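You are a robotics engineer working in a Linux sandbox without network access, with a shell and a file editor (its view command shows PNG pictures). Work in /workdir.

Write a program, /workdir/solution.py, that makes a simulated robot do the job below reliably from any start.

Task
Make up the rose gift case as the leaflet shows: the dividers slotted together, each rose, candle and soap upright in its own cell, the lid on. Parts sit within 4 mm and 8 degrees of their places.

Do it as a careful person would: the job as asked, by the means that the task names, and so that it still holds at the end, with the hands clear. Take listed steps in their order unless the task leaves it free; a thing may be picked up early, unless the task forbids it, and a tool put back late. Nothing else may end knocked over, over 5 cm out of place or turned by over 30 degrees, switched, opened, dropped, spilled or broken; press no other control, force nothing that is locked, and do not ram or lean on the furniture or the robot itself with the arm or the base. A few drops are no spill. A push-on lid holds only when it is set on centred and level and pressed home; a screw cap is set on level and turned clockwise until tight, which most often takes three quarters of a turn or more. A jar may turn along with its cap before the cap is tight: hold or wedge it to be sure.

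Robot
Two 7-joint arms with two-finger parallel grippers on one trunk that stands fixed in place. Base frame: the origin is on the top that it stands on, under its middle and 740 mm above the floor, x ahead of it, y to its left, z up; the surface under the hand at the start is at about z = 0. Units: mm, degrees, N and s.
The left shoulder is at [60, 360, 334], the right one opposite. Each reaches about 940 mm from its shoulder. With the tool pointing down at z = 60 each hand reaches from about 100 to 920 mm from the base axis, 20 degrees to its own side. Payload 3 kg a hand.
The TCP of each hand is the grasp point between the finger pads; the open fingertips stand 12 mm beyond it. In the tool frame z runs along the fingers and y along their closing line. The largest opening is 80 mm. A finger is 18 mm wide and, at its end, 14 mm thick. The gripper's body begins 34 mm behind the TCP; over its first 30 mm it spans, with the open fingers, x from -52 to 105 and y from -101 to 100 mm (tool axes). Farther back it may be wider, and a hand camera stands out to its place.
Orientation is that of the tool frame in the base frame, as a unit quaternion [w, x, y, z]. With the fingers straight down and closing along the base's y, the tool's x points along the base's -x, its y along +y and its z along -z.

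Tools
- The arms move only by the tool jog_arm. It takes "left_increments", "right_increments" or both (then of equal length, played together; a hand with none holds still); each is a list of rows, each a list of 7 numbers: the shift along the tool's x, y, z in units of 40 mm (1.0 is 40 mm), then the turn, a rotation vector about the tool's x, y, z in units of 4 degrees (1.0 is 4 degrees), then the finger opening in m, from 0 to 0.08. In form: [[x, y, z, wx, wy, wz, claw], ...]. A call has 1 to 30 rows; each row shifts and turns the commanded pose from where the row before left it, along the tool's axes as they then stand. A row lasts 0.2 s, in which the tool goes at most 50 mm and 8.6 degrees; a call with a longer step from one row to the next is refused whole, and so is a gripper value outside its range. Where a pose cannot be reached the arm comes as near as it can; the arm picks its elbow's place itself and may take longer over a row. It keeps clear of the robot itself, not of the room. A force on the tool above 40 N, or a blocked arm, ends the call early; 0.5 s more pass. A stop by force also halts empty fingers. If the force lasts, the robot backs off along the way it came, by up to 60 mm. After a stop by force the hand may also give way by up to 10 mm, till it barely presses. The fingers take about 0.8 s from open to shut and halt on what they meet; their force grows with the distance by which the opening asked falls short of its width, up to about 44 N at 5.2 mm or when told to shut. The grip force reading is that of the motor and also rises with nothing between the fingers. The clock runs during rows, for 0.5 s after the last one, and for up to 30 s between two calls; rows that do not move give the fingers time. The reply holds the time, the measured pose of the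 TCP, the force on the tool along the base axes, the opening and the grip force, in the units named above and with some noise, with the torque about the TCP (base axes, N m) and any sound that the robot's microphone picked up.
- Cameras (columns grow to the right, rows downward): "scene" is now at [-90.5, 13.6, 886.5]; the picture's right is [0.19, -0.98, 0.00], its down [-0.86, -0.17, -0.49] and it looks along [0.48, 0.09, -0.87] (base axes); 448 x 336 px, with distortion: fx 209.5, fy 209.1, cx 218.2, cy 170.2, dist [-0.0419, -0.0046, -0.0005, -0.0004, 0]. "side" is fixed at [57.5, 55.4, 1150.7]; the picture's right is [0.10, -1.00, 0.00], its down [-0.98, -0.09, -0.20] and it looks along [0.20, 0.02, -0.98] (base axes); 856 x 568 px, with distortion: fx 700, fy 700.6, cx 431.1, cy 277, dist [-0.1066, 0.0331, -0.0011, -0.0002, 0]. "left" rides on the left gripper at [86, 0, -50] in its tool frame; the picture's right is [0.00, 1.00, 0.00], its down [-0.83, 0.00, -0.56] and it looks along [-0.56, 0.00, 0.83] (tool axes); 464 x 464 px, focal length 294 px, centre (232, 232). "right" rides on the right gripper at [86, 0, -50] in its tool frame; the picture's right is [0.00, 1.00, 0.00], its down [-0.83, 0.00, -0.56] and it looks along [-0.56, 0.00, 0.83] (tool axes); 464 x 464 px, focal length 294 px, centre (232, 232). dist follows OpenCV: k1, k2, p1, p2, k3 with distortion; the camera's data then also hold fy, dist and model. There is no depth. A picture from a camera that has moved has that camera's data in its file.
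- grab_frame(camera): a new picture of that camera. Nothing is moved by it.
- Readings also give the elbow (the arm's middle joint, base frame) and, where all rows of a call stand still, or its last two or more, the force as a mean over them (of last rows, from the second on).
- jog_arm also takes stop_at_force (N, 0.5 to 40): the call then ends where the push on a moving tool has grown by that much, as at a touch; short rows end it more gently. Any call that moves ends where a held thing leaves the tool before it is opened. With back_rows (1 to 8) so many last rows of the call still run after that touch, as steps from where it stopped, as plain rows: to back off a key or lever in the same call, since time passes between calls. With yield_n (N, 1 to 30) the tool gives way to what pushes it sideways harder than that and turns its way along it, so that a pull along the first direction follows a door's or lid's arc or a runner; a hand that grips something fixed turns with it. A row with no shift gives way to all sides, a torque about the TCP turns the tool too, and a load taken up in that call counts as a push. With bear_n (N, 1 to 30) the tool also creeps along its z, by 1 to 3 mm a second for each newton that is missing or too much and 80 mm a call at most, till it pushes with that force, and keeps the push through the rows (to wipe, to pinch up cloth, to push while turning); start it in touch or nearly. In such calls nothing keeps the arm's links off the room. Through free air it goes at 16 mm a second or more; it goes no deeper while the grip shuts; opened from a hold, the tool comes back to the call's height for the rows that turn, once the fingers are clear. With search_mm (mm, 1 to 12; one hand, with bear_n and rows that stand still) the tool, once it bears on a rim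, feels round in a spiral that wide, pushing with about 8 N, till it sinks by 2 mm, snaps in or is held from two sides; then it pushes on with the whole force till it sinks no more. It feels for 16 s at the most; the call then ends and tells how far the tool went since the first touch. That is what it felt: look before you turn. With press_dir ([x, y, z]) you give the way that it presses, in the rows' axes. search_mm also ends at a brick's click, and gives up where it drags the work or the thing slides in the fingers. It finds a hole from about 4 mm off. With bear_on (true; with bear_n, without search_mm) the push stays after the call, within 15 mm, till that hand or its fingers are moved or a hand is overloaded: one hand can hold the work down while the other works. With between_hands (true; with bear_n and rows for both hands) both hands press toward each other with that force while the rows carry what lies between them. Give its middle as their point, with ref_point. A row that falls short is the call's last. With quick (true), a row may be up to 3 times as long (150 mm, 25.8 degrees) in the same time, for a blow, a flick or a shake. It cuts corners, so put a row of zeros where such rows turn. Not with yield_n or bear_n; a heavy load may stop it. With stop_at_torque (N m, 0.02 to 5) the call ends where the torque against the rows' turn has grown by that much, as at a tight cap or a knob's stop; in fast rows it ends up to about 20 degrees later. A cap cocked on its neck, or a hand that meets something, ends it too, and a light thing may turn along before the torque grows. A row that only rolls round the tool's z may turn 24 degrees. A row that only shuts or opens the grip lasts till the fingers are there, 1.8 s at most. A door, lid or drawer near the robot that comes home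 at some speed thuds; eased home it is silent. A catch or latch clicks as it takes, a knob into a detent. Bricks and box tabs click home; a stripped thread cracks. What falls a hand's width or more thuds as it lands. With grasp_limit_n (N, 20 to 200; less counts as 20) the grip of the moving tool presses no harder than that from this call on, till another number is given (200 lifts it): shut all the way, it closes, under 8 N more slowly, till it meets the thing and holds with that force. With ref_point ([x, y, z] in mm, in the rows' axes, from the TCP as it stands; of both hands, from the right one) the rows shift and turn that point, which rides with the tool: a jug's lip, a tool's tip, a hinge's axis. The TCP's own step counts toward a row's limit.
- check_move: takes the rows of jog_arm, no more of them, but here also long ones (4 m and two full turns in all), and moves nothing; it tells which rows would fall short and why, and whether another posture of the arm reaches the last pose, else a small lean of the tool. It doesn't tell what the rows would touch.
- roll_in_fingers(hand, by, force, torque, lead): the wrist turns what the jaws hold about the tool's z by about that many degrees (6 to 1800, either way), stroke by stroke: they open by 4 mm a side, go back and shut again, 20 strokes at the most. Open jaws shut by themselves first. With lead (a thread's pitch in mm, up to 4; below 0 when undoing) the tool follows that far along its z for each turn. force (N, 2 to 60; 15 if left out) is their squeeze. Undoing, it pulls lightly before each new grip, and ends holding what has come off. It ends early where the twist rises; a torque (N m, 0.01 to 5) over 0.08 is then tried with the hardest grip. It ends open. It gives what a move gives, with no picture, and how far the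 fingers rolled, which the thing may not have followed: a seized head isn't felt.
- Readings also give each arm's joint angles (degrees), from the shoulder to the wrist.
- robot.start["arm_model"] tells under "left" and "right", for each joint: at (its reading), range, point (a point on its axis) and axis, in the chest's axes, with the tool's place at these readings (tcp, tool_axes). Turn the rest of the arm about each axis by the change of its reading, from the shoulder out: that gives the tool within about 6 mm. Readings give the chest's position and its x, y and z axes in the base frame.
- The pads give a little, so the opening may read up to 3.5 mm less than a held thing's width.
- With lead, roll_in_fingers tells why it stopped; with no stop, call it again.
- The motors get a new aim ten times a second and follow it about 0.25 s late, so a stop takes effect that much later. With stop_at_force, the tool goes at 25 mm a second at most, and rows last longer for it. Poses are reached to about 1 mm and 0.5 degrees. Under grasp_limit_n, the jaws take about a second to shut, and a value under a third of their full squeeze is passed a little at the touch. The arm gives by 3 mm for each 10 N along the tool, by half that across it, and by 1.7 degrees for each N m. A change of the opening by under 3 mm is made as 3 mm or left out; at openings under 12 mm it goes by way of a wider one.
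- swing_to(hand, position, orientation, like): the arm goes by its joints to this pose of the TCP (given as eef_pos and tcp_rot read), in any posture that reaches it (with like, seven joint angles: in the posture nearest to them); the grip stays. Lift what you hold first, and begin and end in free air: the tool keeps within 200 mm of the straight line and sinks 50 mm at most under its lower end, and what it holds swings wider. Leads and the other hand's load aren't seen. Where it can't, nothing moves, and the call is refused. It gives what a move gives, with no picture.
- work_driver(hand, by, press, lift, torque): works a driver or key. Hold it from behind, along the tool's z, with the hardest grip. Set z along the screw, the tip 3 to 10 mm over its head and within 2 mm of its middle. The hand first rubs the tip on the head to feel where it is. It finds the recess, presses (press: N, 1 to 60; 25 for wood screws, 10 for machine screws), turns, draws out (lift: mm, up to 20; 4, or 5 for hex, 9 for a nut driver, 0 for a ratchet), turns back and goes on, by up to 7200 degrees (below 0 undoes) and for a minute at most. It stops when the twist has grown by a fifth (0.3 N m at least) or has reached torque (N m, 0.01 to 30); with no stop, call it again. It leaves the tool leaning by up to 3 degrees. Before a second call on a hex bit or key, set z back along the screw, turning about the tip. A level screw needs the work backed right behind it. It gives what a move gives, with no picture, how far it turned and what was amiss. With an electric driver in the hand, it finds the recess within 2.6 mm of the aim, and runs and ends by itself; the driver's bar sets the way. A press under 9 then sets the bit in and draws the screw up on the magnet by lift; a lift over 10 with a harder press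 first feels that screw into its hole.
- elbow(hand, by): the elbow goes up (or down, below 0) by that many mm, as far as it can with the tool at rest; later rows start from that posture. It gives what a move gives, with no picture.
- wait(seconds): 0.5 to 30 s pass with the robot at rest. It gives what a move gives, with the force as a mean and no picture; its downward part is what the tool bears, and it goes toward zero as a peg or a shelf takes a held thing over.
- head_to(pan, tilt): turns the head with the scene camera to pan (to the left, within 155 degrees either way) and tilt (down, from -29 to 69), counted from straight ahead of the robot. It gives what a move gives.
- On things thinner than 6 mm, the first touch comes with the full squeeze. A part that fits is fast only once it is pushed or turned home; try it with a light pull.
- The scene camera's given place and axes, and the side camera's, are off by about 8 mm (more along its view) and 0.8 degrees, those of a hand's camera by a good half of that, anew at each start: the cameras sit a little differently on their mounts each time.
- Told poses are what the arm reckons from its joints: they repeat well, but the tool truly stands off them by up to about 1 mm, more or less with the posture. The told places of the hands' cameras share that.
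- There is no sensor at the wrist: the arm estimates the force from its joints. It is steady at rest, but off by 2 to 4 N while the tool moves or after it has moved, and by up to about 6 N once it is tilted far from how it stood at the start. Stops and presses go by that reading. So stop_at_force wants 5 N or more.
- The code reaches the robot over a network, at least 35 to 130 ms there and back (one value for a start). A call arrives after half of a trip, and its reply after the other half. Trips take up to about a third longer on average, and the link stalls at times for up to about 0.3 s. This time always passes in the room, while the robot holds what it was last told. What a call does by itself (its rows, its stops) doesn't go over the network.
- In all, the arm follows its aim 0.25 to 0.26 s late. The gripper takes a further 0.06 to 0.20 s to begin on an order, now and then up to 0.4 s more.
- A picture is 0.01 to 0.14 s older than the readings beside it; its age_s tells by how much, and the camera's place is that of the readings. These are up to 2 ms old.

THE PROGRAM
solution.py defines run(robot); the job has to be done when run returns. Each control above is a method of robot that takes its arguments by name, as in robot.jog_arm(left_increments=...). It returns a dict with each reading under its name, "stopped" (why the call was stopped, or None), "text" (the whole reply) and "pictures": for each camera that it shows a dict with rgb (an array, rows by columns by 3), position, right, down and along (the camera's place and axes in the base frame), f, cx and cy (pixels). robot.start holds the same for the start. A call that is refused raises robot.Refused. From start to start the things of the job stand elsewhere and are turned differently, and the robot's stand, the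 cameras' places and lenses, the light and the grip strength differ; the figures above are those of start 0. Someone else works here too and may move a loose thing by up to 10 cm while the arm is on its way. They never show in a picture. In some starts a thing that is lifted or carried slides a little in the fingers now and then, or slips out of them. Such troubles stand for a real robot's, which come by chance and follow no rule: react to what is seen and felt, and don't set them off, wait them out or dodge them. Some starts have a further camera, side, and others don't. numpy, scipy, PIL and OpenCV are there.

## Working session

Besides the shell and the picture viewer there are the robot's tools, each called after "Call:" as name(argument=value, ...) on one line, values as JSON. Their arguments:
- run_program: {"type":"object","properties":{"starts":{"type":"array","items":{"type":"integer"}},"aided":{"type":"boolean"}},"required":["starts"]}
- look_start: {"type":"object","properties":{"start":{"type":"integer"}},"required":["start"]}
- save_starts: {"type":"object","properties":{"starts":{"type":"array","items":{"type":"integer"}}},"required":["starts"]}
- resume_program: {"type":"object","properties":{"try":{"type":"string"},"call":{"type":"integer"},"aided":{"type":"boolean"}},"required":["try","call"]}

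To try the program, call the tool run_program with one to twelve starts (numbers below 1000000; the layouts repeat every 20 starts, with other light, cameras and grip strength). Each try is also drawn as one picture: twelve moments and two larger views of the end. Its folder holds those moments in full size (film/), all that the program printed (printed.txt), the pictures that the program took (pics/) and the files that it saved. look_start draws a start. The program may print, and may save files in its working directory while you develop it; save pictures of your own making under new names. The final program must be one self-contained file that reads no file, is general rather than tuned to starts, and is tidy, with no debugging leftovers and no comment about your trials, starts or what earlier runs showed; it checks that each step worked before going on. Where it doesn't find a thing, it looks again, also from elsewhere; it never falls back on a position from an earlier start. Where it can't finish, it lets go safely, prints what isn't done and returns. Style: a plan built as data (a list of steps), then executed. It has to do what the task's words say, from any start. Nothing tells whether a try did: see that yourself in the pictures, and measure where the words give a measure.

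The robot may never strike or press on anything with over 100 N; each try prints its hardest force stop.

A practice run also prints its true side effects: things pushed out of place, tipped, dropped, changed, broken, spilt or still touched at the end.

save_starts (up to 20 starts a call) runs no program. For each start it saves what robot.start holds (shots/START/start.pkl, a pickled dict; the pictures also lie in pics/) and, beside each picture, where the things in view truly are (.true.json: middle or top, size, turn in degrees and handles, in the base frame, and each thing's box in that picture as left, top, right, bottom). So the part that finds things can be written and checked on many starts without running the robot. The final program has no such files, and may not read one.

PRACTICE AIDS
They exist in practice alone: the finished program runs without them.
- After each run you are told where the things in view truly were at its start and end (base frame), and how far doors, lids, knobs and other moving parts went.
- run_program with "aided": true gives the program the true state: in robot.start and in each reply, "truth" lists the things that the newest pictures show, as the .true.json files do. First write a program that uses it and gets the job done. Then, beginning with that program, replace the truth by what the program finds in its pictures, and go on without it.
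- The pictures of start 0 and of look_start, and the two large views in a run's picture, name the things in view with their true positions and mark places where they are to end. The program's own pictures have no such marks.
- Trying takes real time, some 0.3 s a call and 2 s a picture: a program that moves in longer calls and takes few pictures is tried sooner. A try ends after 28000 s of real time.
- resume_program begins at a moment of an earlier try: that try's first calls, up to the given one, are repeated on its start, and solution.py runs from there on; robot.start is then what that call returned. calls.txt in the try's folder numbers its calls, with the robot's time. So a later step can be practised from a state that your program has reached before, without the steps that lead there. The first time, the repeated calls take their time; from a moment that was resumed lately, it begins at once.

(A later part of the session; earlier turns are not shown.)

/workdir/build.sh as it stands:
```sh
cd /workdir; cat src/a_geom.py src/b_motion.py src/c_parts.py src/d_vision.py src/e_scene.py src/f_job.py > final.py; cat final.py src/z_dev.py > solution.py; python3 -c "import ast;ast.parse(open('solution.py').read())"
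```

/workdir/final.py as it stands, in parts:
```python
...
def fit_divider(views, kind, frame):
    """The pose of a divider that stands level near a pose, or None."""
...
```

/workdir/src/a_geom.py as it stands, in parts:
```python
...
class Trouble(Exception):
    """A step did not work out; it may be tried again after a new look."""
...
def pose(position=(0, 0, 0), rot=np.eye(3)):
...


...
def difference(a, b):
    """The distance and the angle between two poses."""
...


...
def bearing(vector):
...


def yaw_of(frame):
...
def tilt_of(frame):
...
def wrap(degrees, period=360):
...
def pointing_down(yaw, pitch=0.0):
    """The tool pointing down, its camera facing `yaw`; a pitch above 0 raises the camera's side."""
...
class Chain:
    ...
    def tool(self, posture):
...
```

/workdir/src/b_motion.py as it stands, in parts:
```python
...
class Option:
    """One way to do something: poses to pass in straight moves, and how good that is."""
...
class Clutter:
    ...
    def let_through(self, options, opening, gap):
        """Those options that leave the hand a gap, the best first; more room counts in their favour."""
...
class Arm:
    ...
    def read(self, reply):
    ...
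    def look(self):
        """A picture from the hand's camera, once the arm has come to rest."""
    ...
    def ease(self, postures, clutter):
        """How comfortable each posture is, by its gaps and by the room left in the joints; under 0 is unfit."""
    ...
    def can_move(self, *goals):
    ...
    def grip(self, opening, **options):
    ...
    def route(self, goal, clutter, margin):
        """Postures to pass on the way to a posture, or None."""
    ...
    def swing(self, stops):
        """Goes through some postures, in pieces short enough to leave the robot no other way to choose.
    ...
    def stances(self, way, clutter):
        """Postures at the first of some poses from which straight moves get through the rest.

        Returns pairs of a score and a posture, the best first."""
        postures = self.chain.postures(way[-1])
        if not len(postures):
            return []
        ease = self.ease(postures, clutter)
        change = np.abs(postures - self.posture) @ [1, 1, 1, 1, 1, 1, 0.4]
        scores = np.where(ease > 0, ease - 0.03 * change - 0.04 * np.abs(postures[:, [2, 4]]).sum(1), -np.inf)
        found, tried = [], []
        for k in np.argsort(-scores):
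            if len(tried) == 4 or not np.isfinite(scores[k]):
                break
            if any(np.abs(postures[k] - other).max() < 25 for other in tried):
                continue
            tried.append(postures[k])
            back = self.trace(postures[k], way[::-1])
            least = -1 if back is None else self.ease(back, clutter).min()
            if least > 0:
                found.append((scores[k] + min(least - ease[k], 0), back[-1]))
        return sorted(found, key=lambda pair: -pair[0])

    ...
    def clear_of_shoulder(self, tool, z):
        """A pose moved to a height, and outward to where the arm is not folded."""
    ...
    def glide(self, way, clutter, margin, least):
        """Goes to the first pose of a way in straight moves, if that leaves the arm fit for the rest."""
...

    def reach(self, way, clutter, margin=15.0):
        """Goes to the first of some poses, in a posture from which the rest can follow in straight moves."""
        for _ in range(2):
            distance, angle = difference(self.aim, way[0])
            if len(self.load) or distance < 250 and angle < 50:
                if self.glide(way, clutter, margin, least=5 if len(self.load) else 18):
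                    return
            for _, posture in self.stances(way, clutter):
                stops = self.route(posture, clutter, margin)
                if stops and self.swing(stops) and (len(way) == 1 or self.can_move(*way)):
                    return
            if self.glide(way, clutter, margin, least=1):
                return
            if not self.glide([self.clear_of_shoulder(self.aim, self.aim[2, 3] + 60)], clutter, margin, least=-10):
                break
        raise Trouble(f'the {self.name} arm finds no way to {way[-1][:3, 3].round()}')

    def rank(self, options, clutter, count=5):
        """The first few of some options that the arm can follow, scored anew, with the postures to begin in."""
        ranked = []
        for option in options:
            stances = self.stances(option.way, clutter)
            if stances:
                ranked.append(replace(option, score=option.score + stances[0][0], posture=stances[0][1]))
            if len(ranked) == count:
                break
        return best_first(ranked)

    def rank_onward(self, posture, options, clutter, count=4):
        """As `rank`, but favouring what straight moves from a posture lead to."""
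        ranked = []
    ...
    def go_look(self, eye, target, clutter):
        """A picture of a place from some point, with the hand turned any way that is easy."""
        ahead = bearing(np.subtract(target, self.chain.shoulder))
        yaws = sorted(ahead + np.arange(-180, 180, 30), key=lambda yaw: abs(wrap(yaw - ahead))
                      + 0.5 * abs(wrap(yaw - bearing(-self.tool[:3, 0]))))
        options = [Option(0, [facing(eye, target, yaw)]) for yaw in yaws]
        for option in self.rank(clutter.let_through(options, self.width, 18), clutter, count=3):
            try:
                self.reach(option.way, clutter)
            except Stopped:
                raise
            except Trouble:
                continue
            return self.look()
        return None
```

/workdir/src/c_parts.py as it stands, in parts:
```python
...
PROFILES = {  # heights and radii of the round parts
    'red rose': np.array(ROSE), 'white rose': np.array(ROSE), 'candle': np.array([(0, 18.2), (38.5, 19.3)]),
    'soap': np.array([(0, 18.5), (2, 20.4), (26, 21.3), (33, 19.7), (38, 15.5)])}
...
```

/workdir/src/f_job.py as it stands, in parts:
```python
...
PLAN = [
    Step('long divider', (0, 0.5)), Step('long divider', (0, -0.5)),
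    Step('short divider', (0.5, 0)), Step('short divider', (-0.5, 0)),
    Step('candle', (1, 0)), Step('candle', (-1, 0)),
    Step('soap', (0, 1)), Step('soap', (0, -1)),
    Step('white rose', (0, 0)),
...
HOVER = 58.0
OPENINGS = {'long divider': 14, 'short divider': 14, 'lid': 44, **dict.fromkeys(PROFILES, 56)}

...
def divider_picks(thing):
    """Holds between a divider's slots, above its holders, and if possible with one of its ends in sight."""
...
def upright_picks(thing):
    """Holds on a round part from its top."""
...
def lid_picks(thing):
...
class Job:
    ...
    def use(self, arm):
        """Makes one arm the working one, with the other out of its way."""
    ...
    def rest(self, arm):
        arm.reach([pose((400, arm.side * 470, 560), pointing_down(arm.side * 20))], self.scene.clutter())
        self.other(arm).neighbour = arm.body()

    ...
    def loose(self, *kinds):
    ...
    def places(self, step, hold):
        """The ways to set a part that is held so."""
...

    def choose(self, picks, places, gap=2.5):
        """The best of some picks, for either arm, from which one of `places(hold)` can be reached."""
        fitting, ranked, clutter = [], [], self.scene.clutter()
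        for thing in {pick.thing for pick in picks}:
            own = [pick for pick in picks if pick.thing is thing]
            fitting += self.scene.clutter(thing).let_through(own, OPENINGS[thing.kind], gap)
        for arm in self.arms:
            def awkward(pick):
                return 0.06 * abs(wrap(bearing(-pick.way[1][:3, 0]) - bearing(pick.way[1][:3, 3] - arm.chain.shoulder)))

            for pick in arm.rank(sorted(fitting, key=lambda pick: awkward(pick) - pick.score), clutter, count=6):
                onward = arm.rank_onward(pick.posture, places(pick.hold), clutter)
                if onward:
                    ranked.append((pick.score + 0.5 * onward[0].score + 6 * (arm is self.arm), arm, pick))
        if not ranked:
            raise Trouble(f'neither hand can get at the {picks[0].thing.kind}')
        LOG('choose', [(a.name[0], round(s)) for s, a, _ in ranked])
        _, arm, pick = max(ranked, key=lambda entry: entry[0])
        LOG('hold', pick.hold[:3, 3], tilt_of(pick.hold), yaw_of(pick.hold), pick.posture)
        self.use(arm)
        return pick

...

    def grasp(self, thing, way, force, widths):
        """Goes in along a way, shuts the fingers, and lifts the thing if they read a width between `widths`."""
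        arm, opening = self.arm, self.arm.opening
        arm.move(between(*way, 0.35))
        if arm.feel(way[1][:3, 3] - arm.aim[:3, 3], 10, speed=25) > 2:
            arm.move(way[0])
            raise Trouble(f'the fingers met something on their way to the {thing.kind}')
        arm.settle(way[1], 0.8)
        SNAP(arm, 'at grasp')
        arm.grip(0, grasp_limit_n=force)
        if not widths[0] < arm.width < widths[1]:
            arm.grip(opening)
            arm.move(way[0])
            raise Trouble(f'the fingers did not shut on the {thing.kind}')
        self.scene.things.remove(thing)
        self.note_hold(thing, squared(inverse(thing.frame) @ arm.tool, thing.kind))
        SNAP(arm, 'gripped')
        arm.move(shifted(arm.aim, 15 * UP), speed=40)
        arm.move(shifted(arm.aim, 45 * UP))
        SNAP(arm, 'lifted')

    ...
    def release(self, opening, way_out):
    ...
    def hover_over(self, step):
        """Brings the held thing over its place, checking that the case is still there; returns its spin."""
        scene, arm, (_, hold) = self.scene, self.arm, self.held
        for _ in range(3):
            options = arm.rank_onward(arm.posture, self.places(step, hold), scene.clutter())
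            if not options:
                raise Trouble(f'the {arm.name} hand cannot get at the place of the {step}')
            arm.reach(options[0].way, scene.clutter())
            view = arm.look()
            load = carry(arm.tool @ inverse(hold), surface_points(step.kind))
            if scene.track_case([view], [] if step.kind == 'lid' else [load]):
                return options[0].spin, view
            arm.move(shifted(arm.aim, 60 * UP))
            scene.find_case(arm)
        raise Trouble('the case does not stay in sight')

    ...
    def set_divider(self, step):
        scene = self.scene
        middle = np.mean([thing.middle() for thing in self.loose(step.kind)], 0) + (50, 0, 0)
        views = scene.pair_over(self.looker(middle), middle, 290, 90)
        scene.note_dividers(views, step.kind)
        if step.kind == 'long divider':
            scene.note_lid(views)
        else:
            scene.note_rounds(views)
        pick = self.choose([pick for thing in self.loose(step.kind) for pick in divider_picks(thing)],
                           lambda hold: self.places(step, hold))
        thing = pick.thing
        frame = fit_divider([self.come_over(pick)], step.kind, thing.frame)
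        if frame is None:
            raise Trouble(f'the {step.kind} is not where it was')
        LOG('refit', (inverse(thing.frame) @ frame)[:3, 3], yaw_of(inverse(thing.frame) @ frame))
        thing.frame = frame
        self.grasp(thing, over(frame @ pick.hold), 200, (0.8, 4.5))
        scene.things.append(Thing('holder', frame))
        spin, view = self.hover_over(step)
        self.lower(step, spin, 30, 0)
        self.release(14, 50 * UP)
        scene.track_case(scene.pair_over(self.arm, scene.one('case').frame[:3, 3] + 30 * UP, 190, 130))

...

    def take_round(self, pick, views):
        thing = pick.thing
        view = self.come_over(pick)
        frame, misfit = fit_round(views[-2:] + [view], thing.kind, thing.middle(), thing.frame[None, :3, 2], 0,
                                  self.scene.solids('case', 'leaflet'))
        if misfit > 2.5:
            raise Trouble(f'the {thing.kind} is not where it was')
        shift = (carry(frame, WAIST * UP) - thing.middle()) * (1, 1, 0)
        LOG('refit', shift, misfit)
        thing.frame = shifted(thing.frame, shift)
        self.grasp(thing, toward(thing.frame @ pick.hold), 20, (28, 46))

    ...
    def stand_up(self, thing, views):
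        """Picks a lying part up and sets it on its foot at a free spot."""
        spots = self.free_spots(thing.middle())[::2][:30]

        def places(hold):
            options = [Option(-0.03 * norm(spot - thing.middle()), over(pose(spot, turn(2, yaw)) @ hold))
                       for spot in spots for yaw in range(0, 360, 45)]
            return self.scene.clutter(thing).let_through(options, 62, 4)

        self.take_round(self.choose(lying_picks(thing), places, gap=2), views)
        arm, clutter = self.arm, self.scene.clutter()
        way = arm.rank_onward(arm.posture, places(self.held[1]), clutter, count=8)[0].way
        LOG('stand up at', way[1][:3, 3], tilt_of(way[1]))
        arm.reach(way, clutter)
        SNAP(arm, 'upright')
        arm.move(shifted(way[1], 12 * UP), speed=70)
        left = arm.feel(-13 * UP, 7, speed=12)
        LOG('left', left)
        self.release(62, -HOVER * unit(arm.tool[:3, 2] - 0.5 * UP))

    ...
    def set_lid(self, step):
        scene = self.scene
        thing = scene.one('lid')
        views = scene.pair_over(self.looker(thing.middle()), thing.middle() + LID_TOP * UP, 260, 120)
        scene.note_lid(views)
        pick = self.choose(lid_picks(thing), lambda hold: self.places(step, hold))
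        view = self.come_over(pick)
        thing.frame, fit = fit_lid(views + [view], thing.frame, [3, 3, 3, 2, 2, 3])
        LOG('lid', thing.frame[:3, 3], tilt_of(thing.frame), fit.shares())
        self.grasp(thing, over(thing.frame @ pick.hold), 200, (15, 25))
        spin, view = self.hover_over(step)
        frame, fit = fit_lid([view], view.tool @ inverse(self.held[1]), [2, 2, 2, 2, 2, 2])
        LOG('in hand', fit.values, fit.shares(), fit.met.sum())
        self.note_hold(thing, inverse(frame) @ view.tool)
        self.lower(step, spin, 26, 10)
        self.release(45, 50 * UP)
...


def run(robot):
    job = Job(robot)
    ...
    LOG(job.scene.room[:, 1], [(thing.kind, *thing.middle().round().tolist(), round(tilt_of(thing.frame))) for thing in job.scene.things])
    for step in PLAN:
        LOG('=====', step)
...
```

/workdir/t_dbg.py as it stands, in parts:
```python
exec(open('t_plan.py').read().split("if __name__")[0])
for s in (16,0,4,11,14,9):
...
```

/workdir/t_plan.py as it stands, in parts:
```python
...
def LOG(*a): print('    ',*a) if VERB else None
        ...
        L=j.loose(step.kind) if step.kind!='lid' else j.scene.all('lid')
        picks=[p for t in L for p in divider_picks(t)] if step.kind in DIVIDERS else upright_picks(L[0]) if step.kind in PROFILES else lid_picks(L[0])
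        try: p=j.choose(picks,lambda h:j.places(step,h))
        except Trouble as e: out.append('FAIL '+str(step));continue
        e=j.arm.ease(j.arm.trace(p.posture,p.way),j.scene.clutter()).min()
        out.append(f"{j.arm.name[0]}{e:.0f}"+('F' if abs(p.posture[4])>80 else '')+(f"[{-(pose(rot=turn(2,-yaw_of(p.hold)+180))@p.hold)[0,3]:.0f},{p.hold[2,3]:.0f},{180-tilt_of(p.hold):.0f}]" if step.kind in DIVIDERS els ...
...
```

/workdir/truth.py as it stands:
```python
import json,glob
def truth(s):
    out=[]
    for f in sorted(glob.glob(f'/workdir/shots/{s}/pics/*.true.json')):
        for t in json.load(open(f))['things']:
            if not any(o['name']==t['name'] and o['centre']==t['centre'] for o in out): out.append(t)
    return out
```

```bash
cd /workdir && python3 - <<'E'
s=open('src/f_job.py').read()
a=s.index("    def choose(self");b=s.index("    def grasp(self")
s=s[:a]+'''    def choose(self, picks, places):
        """Pairs of an arm and a pick from which one of `places(hold)` can be reached, the best first."""
        fitting, ranked, clutter = [], [], self.scene.clutter()
        for thing in {pick.thing for pick in picks}:
            own = [pick for pick in picks if pick.thing is thing]
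            fitting += self.scene.clutter(thing).let_through(own, OPENINGS[thing.kind], 2.0)
        for arm in self.arms:
            fitting.sort(key=lambda pick: 0.06 * abs(arm.swerve(pick.way[1])) - pick.score)
            enough = len(ranked) + 3
            for pick in arm.rank(fitting, clutter, count=20):
                onward = arm.rank_onward(pick.posture, places(pick.hold), clutter)
                if onward:
                    ranked.append((pick.score + 0.5 * onward[0].score + 6 * (arm is self.arm), arm, pick))
                if len(ranked) == enough:
                    break
        LOG('choose', [(a.name[0], round(s)) for s, a, _ in ranked])
        return [(arm, pick) for _, arm, pick in sorted(ranked, key=lambda entry: -entry[0])]

    def come_over(self, choices):
        """Goes to the start of the first pick that its arm gets to; returns it, and a picture from there."""
        for arm, pick in choices:
            LOG('hold', arm.name, pick.hold[:3, 3], tilt_of(pick.hold), yaw_of(pick.hold), pick.posture)
            self.use(arm).grip(OPENINGS[pick.thing.kind])
            if arm.reach(pick.way, self.scene.clutter()):
                return pick, arm.look()
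        raise Trouble('neither hand can get at it')

'''+s[b:]
s=s.replace("""        pick = self.choose([pick for thing in self.loose(step.kind) for pick in divider_picks(thing)],
                           lambda hold: self.places(step, hold))
        thing = pick.thing
        frame = fit_divider([self.come_over(pick)], step.kind, thing.frame)
""","""        picks = [pick for thing in self.loose(step.kind) for pick in divider_picks(thing)]
        pick, view = self.come_over(self.choose(picks, lambda hold: self.places(step, hold)))
        thing = pick.thing
        frame = fit_divider([view], step.kind, thing.frame)
""")
s=s.replace("""    def take_round(self, pick, views):
        thing = pick.thing
        view = self.come_over(pick)
""","""    def take_round(self, choices, views):
        pick, view = self.come_over(choices)
        thing = pick.thing
""").replace(", places, gap=2), views)",", places), views)")
s=s.replace("""        pick = self.choose(lid_picks(thing), lambda hold: self.places(step, hold))
        view = self.come_over(pick)
""","""        pick, view = self.come_over(self.choose(lid_picks(thing), lambda hold: self.places(step, hold)))
""")
s=s.replace("""            if not options:
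                raise Trouble(f'the {arm.name} hand cannot get at the place of the {step}')
            arm.reach(options[0].way, scene.clutter())
""","""            option = arm.reach_any(options, scene.clutter())
""").replace("return options[0].spin, view","return option.spin, view")
s=s.replace("""        way = arm.rank_onward(arm.posture, places(self.held[1]), clutter, count=8)[0].way
        LOG('stand up at', way[1][:3, 3], tilt_of(way[1]))
        arm.reach(way, clutter)
""","""        way = arm.reach_any(arm.rank_onward(arm.posture, places(self.held[1]), clutter, count=8), clutter).way
        LOG('stand up at', way[1][:3, 3], tilt_of(way[1]))
""")
s=s.replace("""        arm.reach([pose((400, arm.side * 470, 560), pointing_down(arm.side * 20))], self.scene.clutter())
""","""        arm.reach_any([Option(0, [pose((x, arm.side * 470, 560), pointing_down(arm.side * 20))]) for x in (400, 440)],
                      self.scene.clutter())
""")
s=s.replace("OPENINGS = {'long divider': 14, 'short divider': 14, 'lid': 44, **dict.fromkeys(PROFILES, 56)}",
"OPENINGS = {'long divider': 12, 'short divider': 12, 'red rose': 53, 'white rose': 53, 'candle': 52, 'soap': 56,\n            'lid': 44}")
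s=s.replace("self.release(14,","self.release(12,")
open('src/f_job.py','w').write(s)
s=open('src/b_motion.py').read()
a=s.index("    def reach(self");b=s.index("    def rank(self")
s=s[:a]+'''    def reach(self, way, clutter, margin=15.0):
        """Goes to the first of some poses, in a posture from which the rest can follow in straight moves.

        Returns whether it found a way there."""
        for unfold in (True, False):
            distance, angle = difference(self.aim, way[0])
            if len(self.load) or distance < 250 and angle < 50:
                if self.glide(way, clutter, margin, least=5 if len(self.load) else 18):
                    return True
            for _, posture in self.stances(way, clutter):
                stops = self.route(posture, clutter, margin)
                if stops and self.swing(stops) and (len(way) == 1 or self.can_move(*way)):
                    return True
            if self.glide(way, clutter, margin, least=1):
                return True
            if not (unfold and self.glide([self.clear_of_shoulder(self.aim, self.aim[2, 3] + 60)], clutter, 5, -10)):
                return False

    def reach_any(self, options, clutter):
        """Goes to the start of the first option that it finds a way to, and returns that option."""
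        for option in options:
            if self.reach(option.way, clutter):
                return option
        raise Trouble(f'the {self.name} arm finds no way')

    def swerve(self, tool):
        """By how much a pose has the camera face away from straight out."""
        return wrap(bearing(-tool[:3, 0]) - bearing(tool[:3, 3] - self.chain.shoulder))

'''+s[b:]
s=s.replace("""            try:
                self.reach(option.way, clutter)
            except Stopped:
                raise
            except Trouble:
                continue
            return self.look()
""","""            if self.reach(option.way, clutter):
                return self.look()
""")
s=s.replace("found.append((scores[k] + min(least - ease[k], 0), back[-1]))","found.append((scores[k] + min(least - ease[k], 0) - max(20 - least, 0), back[-1]))")
open('src/b_motion.py','w').write(s)
s=open('t_plan.py').read()
s=s.replace("""        try: p=j.choose(picks,lambda h:j.places(step,h))
        except Trouble as e: out.append('FAIL '+str(step));continue
""","""        ch=j.choose(picks,lambda h:j.places(step,h))
        if not ch: out.append('FAIL '+str(step));continue
        j.arm,p=ch[0]
""").replace("upright_picks(L[0])","[p for t in L for p in upright_picks(t)]").replace("for step in PLAN:","for step in PLAN[:8]:")
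open('t_plan.py','w').write(s)
E
sh build.sh
(OMP_NUM_THREADS=1 python3 t_plan.py '[0,1,3,4,5,9,11]' > v/p1.txt 2>&1 &  OMP_NUM_THREADS=1 python3 t_plan.py '[13,14,15,16,18,19]' > v/p2.txt 2>&1; wait); cat v/p1.txt v/p2.txt
```

```text
0 r39F[60,28,12] r4F[18,27,24] l45[12,19,0] l45[12,19,0] l45 l45 r45 r45 26s
1 r42[45,31,12] r24[72,31,12] l45[12,19,0] l45[12,19,0] l45 l45 l45 l45 25s
3 r44[18,31,0] r45[18,28,0] l33[12,19,0] l5[55,28,12] l45 l45 l45 r45 32s
4 r20[45,31,0] l3F[72,31,12] l40[12,19,0] l22[66,24,0] l45 l45 l45 r45 30s
5 r45[72,24,0] r45[60,31,0] l45[45,24,0] l10[12,19,0] l45 l45 r45 r45 22s
9 r37[45,28,12] r43[72,28,12] l42[55,24,0] l39[55,28,12] l45 l45 r45 r44 24s
11 r16[72,24,0] l6F[72,31,12] l41[12,19,0] l28[45,24,0] l45 l45 r45 FAIL soap at (0, -1) 16s
13 r40[60,28,12] r31[72,28,12] l39[55,28,12] l22[66,28,12] l45 l45 l45 l45 23s
14 r43[18,19,12] r23[72,28,12] l45[12,19,0] l22[12,19,0] l45 l45 l45 l45 20s
15 r44[18,19,12] r24[18,19,12] l31[12,19,0] l11[66,28,12] l45 l45 l45 r45 25s
16 r31[72,31,0] FAIL long divider at (0, -0.5) l44[12,19,0] l45[12,19,0] l45 l45 l45 r45 26s
18 l21F[18,31,0] l18F[45,31,0] l45[12,19,0] l45[12,19,12] l45 l45 l45 r45 29s
19 r36[60,31,12] l20F[18,19,12] l45[12,19,0] l45[12,19,0] l45 l45 r45 r45 22s
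```

Call:
run_program(starts=[7,2,4,13], aided=true)

```text
start 7: the program ran to its end; ended at 312 s after 271 calls; force stops 0; side effects: none; picture: runs/009_start7/film.png
truly, at the start (base frame, mm): gift case middle [389.0, -7.0, 16.0], turned 6.0 degrees; long divider middle [207.0, 243.0, 21.0], turned -87.0 degrees; short divider middle [223.0, -278.0, 21.0], turned -91.0 degrees; long divider middle [247.0, 245.0, 21.0], turned -87.0 degrees; short divider middle [263.0, -279.0, 21.0], turned -91.0 degrees; votive candle middle [317.0, -170.0, 28.0], turned 113.0 degrees; votive candle middle [311.0, -259.0, 28.0], turned -115.0 degrees; rose bloom middle [310.0, -346.0, 29.0], turned 145.0 degrees; rose bloom middle [398.0, -204.0, 29.0], turned -91.0 degrees; rose bloom middle [394.0, -268.0, 29.0], turned 23.0 degrees; rose bloom middle [383.0, -399.0, 29.0], turned 3.0 degrees; round soap middle [484.0, -176.0, 27.0], turned 142.0 degrees; round soap middle [469.0, -284.0, 27.0], turned -91.0 degrees; rose bloom middle [466.0, -346.0, 29.0], turned -29.0 degrees; clear case lid middle [387.0, 253.0, 48.0], turned -87.0 degrees; gift case leaflet middle [624.0, 6.0, 133.0], turned -90.0 degrees
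truly, at the end (base frame, mm): gift case middle [390.0, -8.0, 16.0], turned 6.0 degrees; long divider middle [393.0, -35.0, 18.0], turned -174.0 degrees; short divider middle [360.0, -11.0, 18.0], turned -84.0 degrees; long divider middle [387.0, 20.0, 18.0], turned -174.0 degrees; short divider middle [263.0, -279.0, 21.0], turned -91.0 degrees; votive candle middle [317.0, -170.0, 28.0], turned 113.0 degrees; votive candle middle [452.0, 0.0, 25.0], turned -17.0 degrees; rose bloom middle [310.0, -346.0, 29.0], turned 145.0 degrees; rose bloom middle [398.0, -204.0, 29.0], turned -91.0 degrees; rose bloom middle [394.0, -268.0, 29.0], turned 23.0 degrees; rose bloom middle [383.0, -399.0, 29.0], turned 3.0 degrees; round soap middle [484.0, -176.0, 27.0], turned 142.0 degrees; round soap middle [469.0, -284.0, 27.0], turned -91.0 degrees; rose bloom middle [466.0, -346.0, 29.0], turned -29.0 degrees; clear case lid middle [387.0, 253.0, 48.0], turned -87.0 degrees; gift case leaflet middle [624.0, 6.0, 133.0], turned -90.0 degrees
short divider at (0.5, 0) the short divider is not where it was
Traceback (most recent call last):
  File "solution.py", line 1740, in run
    try: _run(Spy(robot))
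         ~~~~^^^^^^^^^^^^
  File "solution.py", line 1688, in run
    (job.set_divider if step.kind in DIVIDERS else job.set_round if step.kind in PROFILES else job.set_lid)(step)
    ~~~~~~~~~~~~~~~~~~~~~~~~~~~~~~~~~~~~~~~~~~~~~~~~~~~~~~~~~~~~~~~~~~~~~~~~~~~~~~~~~~~~~~~~~~~~~~~~~~~~~~~^^^^^^
  File "solution.py", line 1601, in set_round
    thing = min(self.loose(step.kind), key=lambda thing: tilt_of(thing.frame))
ValueError: min() iterable argument is empty

start 2: the program ran to its end; ended at 308 s after 284 calls; force stops 0; side effects: none; picture: runs/009_start2/film.png
truly, at the start (base frame, mm): gift case middle [382.0, -26.0, 16.0], turned -170.0 degrees; long divider middle [206.0, 270.0, 21.0], turned -84.0 degrees; short divider middle [230.0, -330.0, 21.0], turned -90.0 degrees; long divider middle [246.0, 274.0, 21.0], turned -84.0 degrees; short divider middle [270.0, -330.0, 21.0], turned -90.0 degrees; votive candle middle [319.0, -194.0, 24.0], turned -40.0 degrees; votive candle middle [339.0, -316.0, 28.0], turned -77.0 degrees; rose bloom middle [278.0, -479.0, 18.0], turned -180.0 degrees; rose bloom middle [403.0, -252.0, 29.0], turned -90.0 degrees; rose bloom middle [403.0, -330.0, 29.0], turned -90.0 degrees; rose bloom middle [403.0, -408.0, 29.0], turned -90.0 degrees; round soap middle [485.0, -262.0, 27.0], turned -136.0 degrees; round soap middle [476.0, -330.0, 27.0], turned -90.0 degrees; rose bloom middle [492.0, -406.0, 29.0], turned 134.0 degrees; clear case lid middle [366.0, 339.0, 48.0], turned -79.0 degrees; gift case leaflet middle [627.0, -5.0, 133.0], turned -91.0 degrees
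truly, at the end (base frame, mm): gift case middle [382.0, -26.0, 16.0], turned -170.0 degrees; long divider middle [206.0, 270.0, 21.0], turned -84.0 degrees; short divider middle [352.0, -32.0, 18.0], turned -79.0 degrees; long divider middle [386.0, -53.0, 18.0], turned -170.0 degrees; short divider middle [412.0, -20.0, 18.0], turned -80.0 degrees; votive candle middle [319.0, -194.0, 24.0], turned -41.0 degrees; votive candle middle [443.0, -15.0, 25.0], turned -50.0 degrees; rose bloom middle [278.0, -479.0, 18.0], turned -180.0 degrees; rose bloom middle [403.0, -252.0, 29.0], turned -90.0 degrees; rose bloom middle [403.0, -330.0, 29.0], turned -90.0 degrees; rose bloom middle [403.0, -408.0, 29.0], turned -90.0 degrees; round soap middle [485.0, -262.0, 27.0], turned -136.0 degrees; round soap middle [476.0, -330.0, 27.0], turned -90.0 degrees; rose bloom middle [492.0, -406.0, 29.0], turned 134.0 degrees; clear case lid middle [366.0, 339.0, 48.0], turned -79.0 degrees; gift case leaflet middle [627.0, -5.0, 133.0], turned -91.0 degrees
long divider at (0, 0.5) the long divider is not where it was
Traceback (most recent call last):
  File "solution.py", line 1740, in run
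    try: _run(Spy(robot))
         ~~~~^^^^^^^^^^^^
  File "solution.py", line 1688, in run
    (job.set_divider if step.kind in DIVIDERS else job.set_round if step.kind in PROFILES else job.set_lid)(step)
    ~~~~~~~~~~~~~~~~~~~~~~~~~~~~~~~~~~~~~~~~~~~~~~~~~~~~~~~~~~~~~~~~~~~~~~~~~~~~~~~~~~~~~~~~~~~~~~~~~~~~~~~^^^^^^
  File "solution.py", line 1601, in set_round
    thing = min(self.loose(step.kind), key=lambda thing: tilt_of(thing.frame))
ValueError: min() iterable argument is empty

start 4: the program ran to its end; ended at 153 s after 137 calls; force stops 0; side effects: none; picture: runs/009_start4/film.png
truly, at the start (base frame, mm): gift case middle [352.0, -18.0, 16.0], turned 163.0 degrees; long divider middle [206.0, 342.0, 21.0], turned -99.0 degrees; short divider middle [224.0, -329.0, 21.0], turned -87.0 degrees; long divider middle [246.0, 336.0, 21.0], turned -99.0 degrees; short divider middle [264.0, -327.0, 21.0], turned -87.0 degrees; votive candle middle [291.0, -193.0, 25.0], turned -172.0 degrees; votive candle middle [371.0, -258.0, 28.0], turned -83.0 degrees; rose bloom middle [310.0, -356.0, 29.0], turned 31.0 degrees; rose bloom middle [354.0, -204.0, 29.0], turned 3.0 degrees; rose bloom middle [302.0, -269.0, 29.0], turned -10.0 degrees; rose bloom middle [382.0, -395.0, 29.0], turned -87.0 degrees; round soap middle [453.0, -246.0, 27.0], turned -170.0 degrees; round soap middle [524.0, -410.0, 23.0], turned 20.0 degrees; rose bloom middle [450.0, -422.0, 29.0], turned -120.0 degrees; clear case lid middle [384.0, 315.0, 48.0], turned -99.0 degrees; gift case leaflet middle [623.0, -38.0, 133.0], turned -90.0 degrees
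truly, at the end (base frame, mm): gift case middle [352.0, -18.0, 16.0], turned 163.0 degrees; long divider middle [206.0, 342.0, 21.0], turned -99.0 degrees; short divider middle [223.0, -329.0, 21.0], turned -87.0 degrees; long divider middle [246.0, 336.0, 21.0], turned -99.0 degrees; short divider middle [379.0, -31.0, 31.0], turned -108.0 degrees; votive candle middle [291.0, -193.0, 25.0], turned -173.0 degrees; votive candle middle [370.0, -258.0, 28.0], turned -83.0 degrees; rose bloom middle [361.0, -313.0, 29.0], turned 27.0 degrees; rose bloom middle [354.0, -204.0, 29.0], turned 3.0 degrees; rose bloom middle [302.0, -269.0, 29.0], turned -10.0 degrees; rose bloom middle [382.0, -395.0, 29.0], turned -87.0 degrees; round soap middle [453.0, -246.0, 27.0], turned -171.0 degrees; round soap middle [523.0, -410.0, 23.0], turned 20.0 degrees; rose bloom middle [449.0, -422.0, 29.0], turned -120.0 degrees; clear case lid middle [384.0, 315.0, 48.0], turned -99.0 degrees; gift case trimmings board middle [353.0, -323.0, 9.0], turned -87.0 degrees
  return _methods._mean(a, axis=axis, dtype=dtype,
  ret = ret.dtype.type(ret / rcount)
long divider at (0, 0.5) the right hand cannot look at [nan nan nan]
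long divider at (0, -0.5) the right hand cannot look at [nan nan nan]
short divider at (0.5, 0) the short divider is not where it was
Traceback (most recent call last):
  File "solution.py", line 1740, in run
    try: _run(Spy(robot))
         ~~~~^^^^^^^^^^^^
  File "solution.py", line 1688, in run
    (job.set_divider if step.kind in DIVIDERS else job.set_round if step.kind in PROFILES else job.set_lid)(step)
    ~~~~~~~~~~~~~~~~~~~~~~~~~~~~~~~~~~~~~~~~~~~~~~~~~~~~~~~~~~~~~~~~~~~~~~~~~~~~~~~~~~~~~~~~~~~~~~~~~~~~~~~^^^^^^
  File "solution.py", line 1601, in set_round
    thing = min(self.loose(step.kind), key=lambda thing: tilt_of(thing.frame))
ValueError: min() iterable argument is empty

start 13: the program ran to its end; ended at 133 s after 141 calls; force stops 0; side effects: none; picture: runs/009_start13/film.png
truly, at the start (base frame, mm): gift case middle [234.0, 5.0, 16.0], turned 104.0 degrees; long divider middle [165.0, 296.0, 21.0], turned -89.0 degrees; short divider middle [174.0, -301.0, 21.0], turned -86.0 degrees; long divider middle [205.0, 297.0, 21.0], turned -89.0 degrees; short divider middle [214.0, -299.0, 21.0], turned -86.0 degrees; votive candle middle [269.0, -217.0, 28.0], turned -86.0 degrees; votive candle middle [260.0, -297.0, 28.0], turned -60.0 degrees; rose bloom middle [280.0, -372.0, 29.0], turned -86.0 degrees; rose bloom middle [329.0, -134.0, 18.0], turned -174.0 degrees; rose bloom middle [339.0, -271.0, 29.0], turned 52.0 degrees; rose bloom middle [355.0, -440.0, 18.0], turned 1.0 degrees; round soap middle [414.0, -206.0, 27.0], turned -86.0 degrees; round soap middle [464.0, -283.0, 24.0], turned -91.0 degrees; rose bloom middle [346.0, -348.0, 29.0], turned -128.0 degrees; clear case lid middle [375.0, 386.0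, 47.0], turned 53.0 degrees; gift case leaflet middle [589.0, 10.0, 133.0], turned -91.0 degrees
truly, at the end (base frame, mm): gift case middle [234.0, 5.0, 16.0], turned 104.0 degrees; long divider middle [165.0, 296.0, 21.0], turned -89.0 degrees; short divider middle [174.0, -301.0, 21.0], turned -86.0 degrees; long divider middle [205.0, 297.0, 21.0], turned -89.0 degrees; short divider middle [214.0, -299.0, 21.0], turned -86.0 degrees; votive candle middle [269.0, -217.0, 28.0], turned -86.0 degrees; votive candle middle [260.0, -297.0, 28.0], turned -60.0 degrees; rose bloom middle [280.0, -372.0, 29.0], turned -86.0 degrees; rose bloom middle [329.0, -134.0, 18.0], turned -174.0 degrees; rose bloom middle [339.0, -271.0, 29.0], turned 52.0 degrees; rose bloom middle [355.0, -440.0, 18.0], turned 1.0 degrees; round soap middle [414.0, -206.0, 27.0], turned -86.0 degrees; round soap middle [464.0, -283.0, 24.0], turned -91.0 degrees; rose bloom middle [346.0, -348.0, 29.0], turned -128.0 degrees; clear case lid middle [375.0, 386.0, 47.0], turned 53.0 degrees; gift case leaflet middle [589.0, 10.0, 133.0], turned -91.0 degrees
Traceback (most recent call last):
  File "solution.py", line 1740, in run
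    try: _run(Spy(robot))
         ~~~~^^^^^^^^^^^^
  File "solution.py", line 1683, in run
    job.prepare()
    ~~~~~~~~~~~^^
  File "solution.py", line 1459, in prepare
    scene.calibrate(arm, surveys[-1])
    ~~~~~~~~~~~~~~~^^^^^^^^^^^^^^^^^^
  File "solution.py", line 1255, in calibrate
    raise Trouble('the case is not to be seen')
<run_path>.Trouble: the case is not to be seen
```

```bash
cd /workdir; for s in 7 2 4; do echo "== $s"; grep -v '##' runs/009_start$s/log.txt | grep -v '^  pic.*prepare' | cut -c1-900 | sed 's/<module>\///' | awk '/^  pic/{printf "[%s %s] ",$2,$3;next}{print}' | head -60; grep -c REFUSED runs/009_start$s/log.txt; done
```

```text
== 7
[-755.  775.] [('case', 390.0, -7.0, 0.0, 0), ('leaflet', 526.0, 8.0, 0.0, 0), ('lid', 386.0, 253.0, 8.0, 1), ('long divider', 247.0, 247.0, 21.0, 0), ('long divider', 207.0, 245.0, 21.0, 0), ('short divider', 224.0, -277.0, 21.0, 0), ('short divider', 264.0, -279.0, 21.0, 0), ('red rose', 311.0, -347.0, 28.0, 0), ('red rose', 395.0, -268.0, 28.0, 0), ('red rose', 384.0, -400.0, 28.0, 0), ('red rose', 399.0, -203.0, 28.0, 0), ('soap', 471.0, -284.0, 28.0, 0), ('soap', 486.0, -176.0, 20.0, 0), ('white rose', 466.0, -345.0, 27.0, 16)]
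===== long divider at (0, 0.5)
[16 set_divider/pair_over] [17 set_divider/pair_over] choose [('r', 121), ('r', 119), ('r', 119), ('l', 44), ('l', 44), ('l', 41)]
hold right [-18.   0.  31.] 180.0 180.0 [ 27.9  43.8  47.4 109.5 -44.3  46.9   6.5]
[18 set_divider/come_over] refit [0.6 0.4 0. ] 0.04
[19 at] [20 gripped] [21 lifted] [22 set_divider/hover_over] [23 low] lowered [ 1.7 -1.4 -0.6] [-0.6  0.1  0.8]
[24 in] [25 set_divider/pair_over] [26 set_divider/pair_over] ===== long divider at (0, -0.5)
[27 set_divider/pair_over] [28 set_divider/pair_over] choose [('r', 122), ('r', 120), ('r', 118), ('l', 42), ('l', 40), ('l', 36)]
hold right [-45.   0.  31.] 180.0 180.0 [ 64.2  26.4  10.5 121.1  -8.5  33.2 -12.4]
[29 set_divider/come_over] refit [0.4 0.4 0. ] 0.03
[30 at] [31 gripped] [32 lifted] [33 set_divider/hover_over] [34 low] lowered [-1.5 -0.3  3.6] [-0.   0.2  5. ]
[35 in] [36 set_divider/pair_over] [37 set_divider/pair_over] ===== short divider at (0.5, 0)
[38 set_divider/pair_over] [39 set_divider/pair_over] choose [('r', 52), ('r', 59), ('r', 48), ('l', 78), ('l', 77), ('l', 121)]
hold left [55. -0. 24.] 180.0 -0.0 [ 63.8  32.1   7.  111.9  -6.3  36.3 -16.7]
[40 set_divider/come_over] TROUBLE the short divider is not where it was
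===== short divider at (-0.5, 0)
[41 set_divider/pair_over] [42 set_divider/pair_over] choose [('r', 46), ('r', 51), ('r', 43), ('l', 105), ('l', 103), ('l', 129)]
hold left [45. -0. 24.] 180.0 -0.0 [ 58.5  32.6  16.3 112.8 -14.7  36.6  -7.6]
[43 set_divider/come_over] refit [0.4 0.4 0. ] 0.03
[44 at] [45 gripped] [46 lifted] [47 set_divider/hover_over] [48 low] lowered [-1.3  2.   0.5] [-0.   1.1 10. ]
[49 in] [50 set_divider/pair_over] [51 set_divider/pair_over] ===== candle at (1, 0)
[52 set_round/pair_over] [53 set_round/pair_over] round candle [ 310.7 -258.7   28. ] 0.0 [0. 0. 1.]
choose [('r', 25), ('r', 20), ('r', 20), ('l', 111), ('l', 108), ('l', 107)]
hold left [ 0.  0. 39.] 180.0 45.0 [ 66.4  37.2   1.7  99.8  -1.5  43.1 -66.1]
[54 set_round/take_round/come_over] refit [ 0.1 -0.1  0. ] 0.43
[55 at] [56 gripped] [57 lifted] [58 set_round/hover_over] [59 low] lowered [-1.4 -0.7 -0.1] [0.6 0.4 0.6]
[60 in] [61 set_round/pair_over] [62 set_round/pair_over] ===== candle at (-1, 0)
Traceback (most recent call last):
  File "solution.py", line 1740, in run
    try: _run(Spy(robot))
         ~~~~^^^^^^^^^^^^
  File "solution.py", line 1688, in run
    (job.set_divider if step.kind in DIVIDERS else job.set_round if step.kind in PROFILES else job.set_lid)(step)
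    ~~~~~~~~~~~~~~~~~~~~~~~~~~~~~~~~~~~~~~~~~~~~~~~~~~~~~~~~~~~~~~~~~~~~~~~~~~~~~~~~~~~~~~~~~~~~~~~~~~~~~~~^^^^^^
  File "solution.py", line 1601, in set_round
    thing = min(self.loose(step.kind), key=lambda thing: tilt_of(thing.frame))
ValueError: min() iterable argument is empty

cpu 54.6
0
== 2
[-780.  720.] [('case', 382.0, -26.0, 0.0, 0), ('leaflet', 530.0, 0.0, 0.0, 0), ('lid', 365.0, 340.0, 7.0, 1), ('long divider', 245.0, 274.0, 21.0, 0), ('long divider', 205.0, 270.0, 21.0, 0), ('short divider', 230.0, -330.0, 21.0, 0), ('short divider', 270.0, -330.0, 21.0, 0), ('red rose', 281.0, -476.0, 24.0, 74), ('red rose', 406.0, -329.0, 29.0, 14), ('red rose', 404.0, -408.0, 28.0, 0), ('red rose', 403.0, -252.0, 28.0, 0), ('soap', 476.0, -328.0, 28.0, 0), ('soap', 485.0, -260.0, 28.0, 0), ('candle', 338.0, -315.0, 28.0, 0), ('white rose', 492.0, -403.0, 29.0, 12), ('white rose', 319.0, -186.0, 29.0, 21)]
===== long divider at (0, 0.5)
[16 set_divider/pair_over] [17 set_divider/pair_over] choose [('r', 118), ('r', 118), ('r', 115), ('l', 39), ('l', 38), ('l', 36)]
hold right [-45.   0.  28.] 180.0 180.0 [ 52.5  33.5  19.9 111.3 -17.8  38.1 -12.8]
[18 set_divider/come_over] TROUBLE the long divider is not where it was
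===== long divider at (0, -0.5)
[19 set_divider/pair_over] [20 set_divider/pair_over] choose [('r', 120), ('r', 118), ('r', 117), ('l', 39), ('l', 39), ('l', 38)]
hold right [-45.   0.  28.] 180.0 180.0 [ 52.5  33.5  20.  111.4 -17.8  38.1 -12.8]
[21 set_divider/come_over] refit [-0.3  1.   0. ] -0.07
[22 at] [23 gripped] [24 lifted] [25 set_divider/hover_over] [26 low] lowered [-1.5  0.8  1.4] [-0.2  0.2  0. ]
[27 in] [28 set_divider/pair_over] [29 set_divider/pair_over] ===== short divider at (0.5, 0)
[30 set_divider/pair_over] [31 set_divider/pair_over] choose [('r', 59), ('r', 58), ('r', 54), ('l', 126), ('l', 127), ('l', 104)]
hold left [12. -0. 24.] 180.0 -0.0 [ 57.4  47.4  19.   86.8 -18.6  48.9  -6.7]
[32 set_divider/come_over] refit [-0.   0.5  0. ] -0.17
[33 at] [34 gripped] [35 lifted] [36 set_divider/hover_over] [37 low] lowered [ 0.5 -1.9  1.7] [ 0.3 -0.3  1. ]
[38 in] [39 set_divider/pair_over] [40 set_divider/pair_over] ===== short divider at (-0.5, 0)
[41 set_divider/pair_over] [42 set_divider/pair_over] choose [('r', 25), ('r', 19), ('r', 12), ('l', 109), ('l', 110), ('l', 107)]
hold left [55. -0. 24.] 180.0 -0.0 [ 69.8  37.2   5.6 102.5  -5.3  40.5 -11.4]
hold left [66. -0. 24.] 180.0 -0.0 [ 62.1  36.5  13.5 105.1 -12.5  39.9  -7. ]
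[43 set_divider/come_over] refit [2.2 0.  0. ] -0.04
[44 at] [45 gripped] [46 lifted] [47 set_divider/hover_over] [48 low] lowered [0.7 0.1 0.2] [-0.8  0.5  1.6]
[49 in] [50 set_divider/pair_over] [51 set_divider/pair_over] ===== candle at (1, 0)
[52 set_round/pair_over] [53 set_round/pair_over] round candle [ 338. -315.   28.] 0.0 [0. 0. 1.]
choose [('r', 16), ('r', 13), ('r', 12), ('l', 110), ('l', 109), ('l', 107)]
hold left [ 0.  0. 39.] 180.0 120.0 [65.6 47.8  2.6 80.6 -2.5 51.7  8.9]
[54 set_round/take_round/come_over] refit [0.2 0.2 0. ] 0.44
[55 at] [56 gripped] [57 lifted] [58 set_round/hover_over] [59 low] lowered [ 0.7 -1.8 -0.3] [0.9 0.  0.9]
[60 in] [61 set_round/pair_over] [62 set_round/pair_over] ===== candle at (-1, 0)
Traceback (most recent call last):
  File "solution.py", line 1740, in run
    try: _run(Spy(robot))
         ~~~~^^^^^^^^^^^^
  File "solution.py", line 1688, in run
    (job.set_divider if step.kind in DIVIDERS else job.set_round if step.kind in PROFILES else job.set_lid)(step)
    ~~~~~~~~~~~~~~~~~~~~~~~~~~~~~~~~~~~~~~~~~~~~~~~~~~~~~~~~~~~~~~~~~~~~~~~~~~~~~~~~~~~~~~~~~~~~~~~~~~~~~~~^^^^^^
  File "solution.py", line 1601, in set_round
    thing = min(self.loose(step.kind), key=lambda thing: tilt_of(thing.frame))
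ValueError: min() iterable argument is empty

cpu 52.53
6
== 4
[-785.  750.] [('case', 353.0, -20.0, 0.0, 0), ('leaflet', 522.0, -40.0, 0.0, 0), ('lid', 384.0, 314.0, 8.0, 0), ('short divider', 225.0, -331.0, 21.0, 0), ('short divider', 265.0, -329.0, 21.0, 0), ('red rose', 302.0, -271.0, 28.0, 0), ('red rose', 311.0, -358.0, 28.0, 0), ('red rose', 384.0, -397.0, 28.0, 0), ('red rose', 352.0, -203.0, 24.0, 12), ('soap', 453.0, -245.0, 28.0, 0), ('soap', 525.0, -410.0, 25.0, 18), ('white rose', 451.0, -422.0, 28.0, 0), ('candle', 372.0, -259.0, 32.0, 12)]
===== long divider at (0, 0.5)
TROUBLE the right hand cannot look at [nan nan nan]
===== long divider at (0, -0.5)
TROUBLE the right hand cannot look at [nan nan nan]
===== short divider at (0.5, 0)
[16 set_divider/pair_over] [17 set_divider/pair_over] choose [('r', 85), ('r', 88), ('r', 92), ('l', 122), ('l', 124), ('l', 117)]
hold left [12. -0. 24.] 180.0 -0.0 [ 62.5  46.   13.1  87.8 -12.8  47.7  -6.5]
[18 set_divider/come_over] TROUBLE the short divider is not where it was
===== short divider at (-0.5, 0)
[19 set_divider/pair_over] [20 set_divider/pair_over] choose [('r', 51), ('r', 51), ('r', 47), ('l', 130), ('l', 131), ('l', 126)]
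hold left [12. -0. 24.] 180.0 -0.0 [ 60.4  45.6  15.4  89.  -15.   47.4  -6.6]
[21 set_divider/come_over] refit [0.7 0.1 0. ] 0.12
[22 at] [23 gripped] [24 lifted] [25 set_divider/hover_over] [26 low] lowered [-0.7 -0.5  0.2] [ 0.8 -0.2  9.8]
[27 in] [28 set_divider/pair_over] [29 set_divider/pair_over] ===== candle at (1, 0)
Traceback (most recent call last):
  File "solution.py", line 1740, in run
    try: _run(Spy(robot))
         ~~~~^^^^^^^^^^^^
  File "solution.py", line 1688, in run
    (job.set_divider if step.kind in DIVIDERS else job.set_round if step.kind in PROFILES else job.set_lid)(step)
    ~~~~~~~~~~~~~~~~~~~~~~~~~~~~~~~~~~~~~~~~~~~~~~~~~~~~~~~~~~~~~~~~~~~~~~~~~~~~~~~~~~~~~~~~~~~~~~~~~~~~~~~^^^^^^
  File "solution.py", line 1601, in set_round
    thing = min(self.loose(step.kind), key=lambda thing: tilt_of(thing.frame))
ValueError: min() iterable argument is empty

cpu 29.75
6
```

```bash
cd /workdir && grep -B4 -A3 'lowered' runs/009_start7/log.txt | grep -v pic | sed -n '6,24p' | cut -c1-260; echo; grep -B4 -A3 'lowered' runs/009_start4/log.txt | grep -v pic| cut -c1-260; grep -B2 -A2 REFUSED runs/009_start2/log.txt | cut -c1-200 | head -30; grep -v '##' runs/009_start13/log.txt | head -30 | cut -c1-100 | tr '\n' ' '
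```

```text
  ## 109 jog_a r 117.1 [369.2  18.6  85.8] [ 11  22  36 138 -28  27  64] 5 F [-0.2 -0.1  0.6] w 12.2  
--
  ## 151 jog_a r 162.3 [348.3 -40.1  65.2] [ 54  15  -5 150   5  16  38] 1 F [-0.2  0.1  0.7] w 2.2  
  ## 152 jog_a r 163.1 [349.2 -39.1  66.1] [ 54  15  -6 149   4  17  38] 1 F [-0.1  1.1  0.4] w 2.2  
  ## 155 jog_a r 167.2 [348.7 -39.3  40.6] [ 53  19  -4 148   6  13  37] 11 F [-1.5 -0.3  3.6] w 2.2 stopped in row 11 (right hand): the force on the tool changed by as much as was asked; the commanded pose now lies on the row's line, as far along as the tool 
lowered [-1.5 -0.3  3.6] [-0.   0.2  5. ]
  ## 158 jog_a r 169.7 [348.7 -39.4  40.6] [ 53  19  -4 148   6  13  37] 2 F [-0.1 -0.1  2.6] w 12.2  
  ## 159 jog_a r 171.3 [348.9 -39.4  90.9] [ 54  10  -6 150   3  20  39] 5 F [ 0.8 -0.4 -0.1] w 12.2  
--
  ## 211 jog_a l 238.3 [353.9  34.2  60.2] [ 34  17  12 148 -12  16 -28] 1 F [-1.9  0.   0.4] w 2.6  
  ## 212 jog_a l 239.1 [355.1  34.9  59.8] [ 34  17  12 148 -12  16 -27] 1 F [-0.9  1.1  0.5] w 2.6  
  ## 215 jog_a l 242.8 [354.5  35.5  39.9] [ 35  20  10 147 -14  13 -26] 11 F [-1.3  2.   0.5] w 2.6 stopped in row 9 (left hand): the force on the tool changed by as much as was asked; the commanded pose now lies on the row's line, as far along as the tool go
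lowered [-1.3  2.   0.5] [-0.   1.1 10. ]
  ## 218 jog_a l 245.3 [354.5  34.2  39.8] [ 35  20  10 147 -14  13 -26] 2 F [-1.2  1.5 -0.7] w 12.5  
  ## 219 jog_a l 246.9 [354.4  34.8  89.7] [ 31  11  15 149  -8  20 -30] 5 F [-0.6  1.   0.2] w 12.5  
--
  ## 257 jog_a l 295.8 [450.1  -1.1  80.4] [ 64  24 -19 130  17  28  -5] 1 F [-1.5  0.2 -0.7] w 36.8  
  ## 258 jog_a l 296.6 [450.5  -0.7  80.2] [ 64  24 -20 130  16  28  -5] 1 F [-2.7  0.   0.5] w 36.8  
  ## 261 jog_a l 301.0 [450.9  -0.5  45.2] [ 63  30 -18 129  21  24  -8] 13 F [-1.4 -0.7 -0.1] w 36.8  

  ## 121 jog_a l 137.2 [384.5 -14.4  59. ] [ -5  35  48 134 -52  33 -23] 1 F [-0.6 -0.9 -0.4] w 2.4  
  ## 122 jog_a l 138.0 [385.4 -14.3  58.8] [ -4  35  48 133 -53  33 -22] 1 F [-0.3 -1.3  0.2] w 2.4  
  ## 125 jog_a l 142.1 [385.5 -14.7  38.7] [ -2  38  45 132 -56  31 -20] 11 F [-0.7 -0.5  0.2] w 2.4 stopped in row 10 (left hand): the force on the tool changed by as much as was asked; the commanded pose now lies on the row's line, as far along as the tool g
lowered [-0.7 -0.5  0.2] [ 0.8 -0.2  9.8]
  ## 128 jog_a l 144.6 [385.5 -14.7  39. ] [ -2  38  45 132 -55  32 -20] 2 F [-0.2 -0.4  0.1] w 12.5  
  ## 129 jog_a l 146.3 [385.1 -14.9  88.4] [ -8  31  53 134 -47  35 -26] 5 F [ 0.  -0.6 -1. ] w 12.5  
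hold left [55. -0. 24.] 180.0 -0.0 [ 69.8  37.2   5.6 102.5  -5.3  40.5 -11.4]
  ## 188 jog_a l 211.0 [ 303.4 -322.1  240.4] [60 38  9 78 10 66 81] 2 F [ 0.8 -0.4  0. ] w 12.7  
  ## swing_to REFUSED it found no way there; nothing moved
  ## swing_to REFUSED it found no way there; nothing moved
  ## swing_to REFUSED it found no way there; nothing moved
  ## check_move left hand would fall short: row 2, 3, 4 (row 2: the arm would meet the robot's body; short by 26.0 mm and 16.0 degrees; no clear posture reaches the l
  ## check_move left hand would fall short: row 2, 3, 4 (row 2: the arm would meet the robot's body; short by 27.0 mm and 8.0 degrees; no clear posture reaches the la
  ## 195 jog_a l 213.0 [ 303.1 -322.   299.9] [60 35  9 73 10 73 82] 3 F [ 0.6 -1.6 -1.7] w 12.7  
  ## swing_to REFUSED it found no way there; nothing moved
  ## swing_to REFUSED it found no way there; nothing moved
  ## swing_to REFUSED it found no way there; nothing moved
  ## check_move left hand would fall short: row 2, 3, 4 (row 2: the arm would meet the robot's body; short by 27.0 mm and 13.0 degrees; no clear posture reaches the l
hold left [66. -0. 24.] 180.0 -0.0 [ 62.1  36.5  13.5 105.1 -12.5  39.9  -7. ]
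  pic 0 prepare/survey   pic 1 prepare/survey   pic 2 prepare/survey   pic 3 prepare/calibrate   pic 4 prepare/calibrate   pic 5 prepare/calibrate   pic 6 prepare/calibrate   pic 7 prepare/calibrate   pic 8 prepare/survey   pic 9 prepare/survey   pic 10 prepare/survey   pic 11 prepare/calibrate   pic 12 prepare/calibrate   pic 13 prepare/calibrate   pic 14 prepare/calibrate   pic 15 prepare/calibrate   pic 16 prepare/calibrate/survey   pic 17 prepare/calibrate/survey   pic 18 prepare/calibrate/survey   pic 19 prepare/calibrate   pic 20 prepare/calibrate   pic 21 prepare/calibrate   pic 22 prepare/calibrate   pic 23 prepare/calibrate   pic 24 prepare/calibrate/survey   pic 25 prepare/calibrate/survey   pic 26 prepare/calibrate/survey   pic 27 prepare/calibrate   pic 28 prepare/calibrate   pic 29 prepare/calibrate 
```

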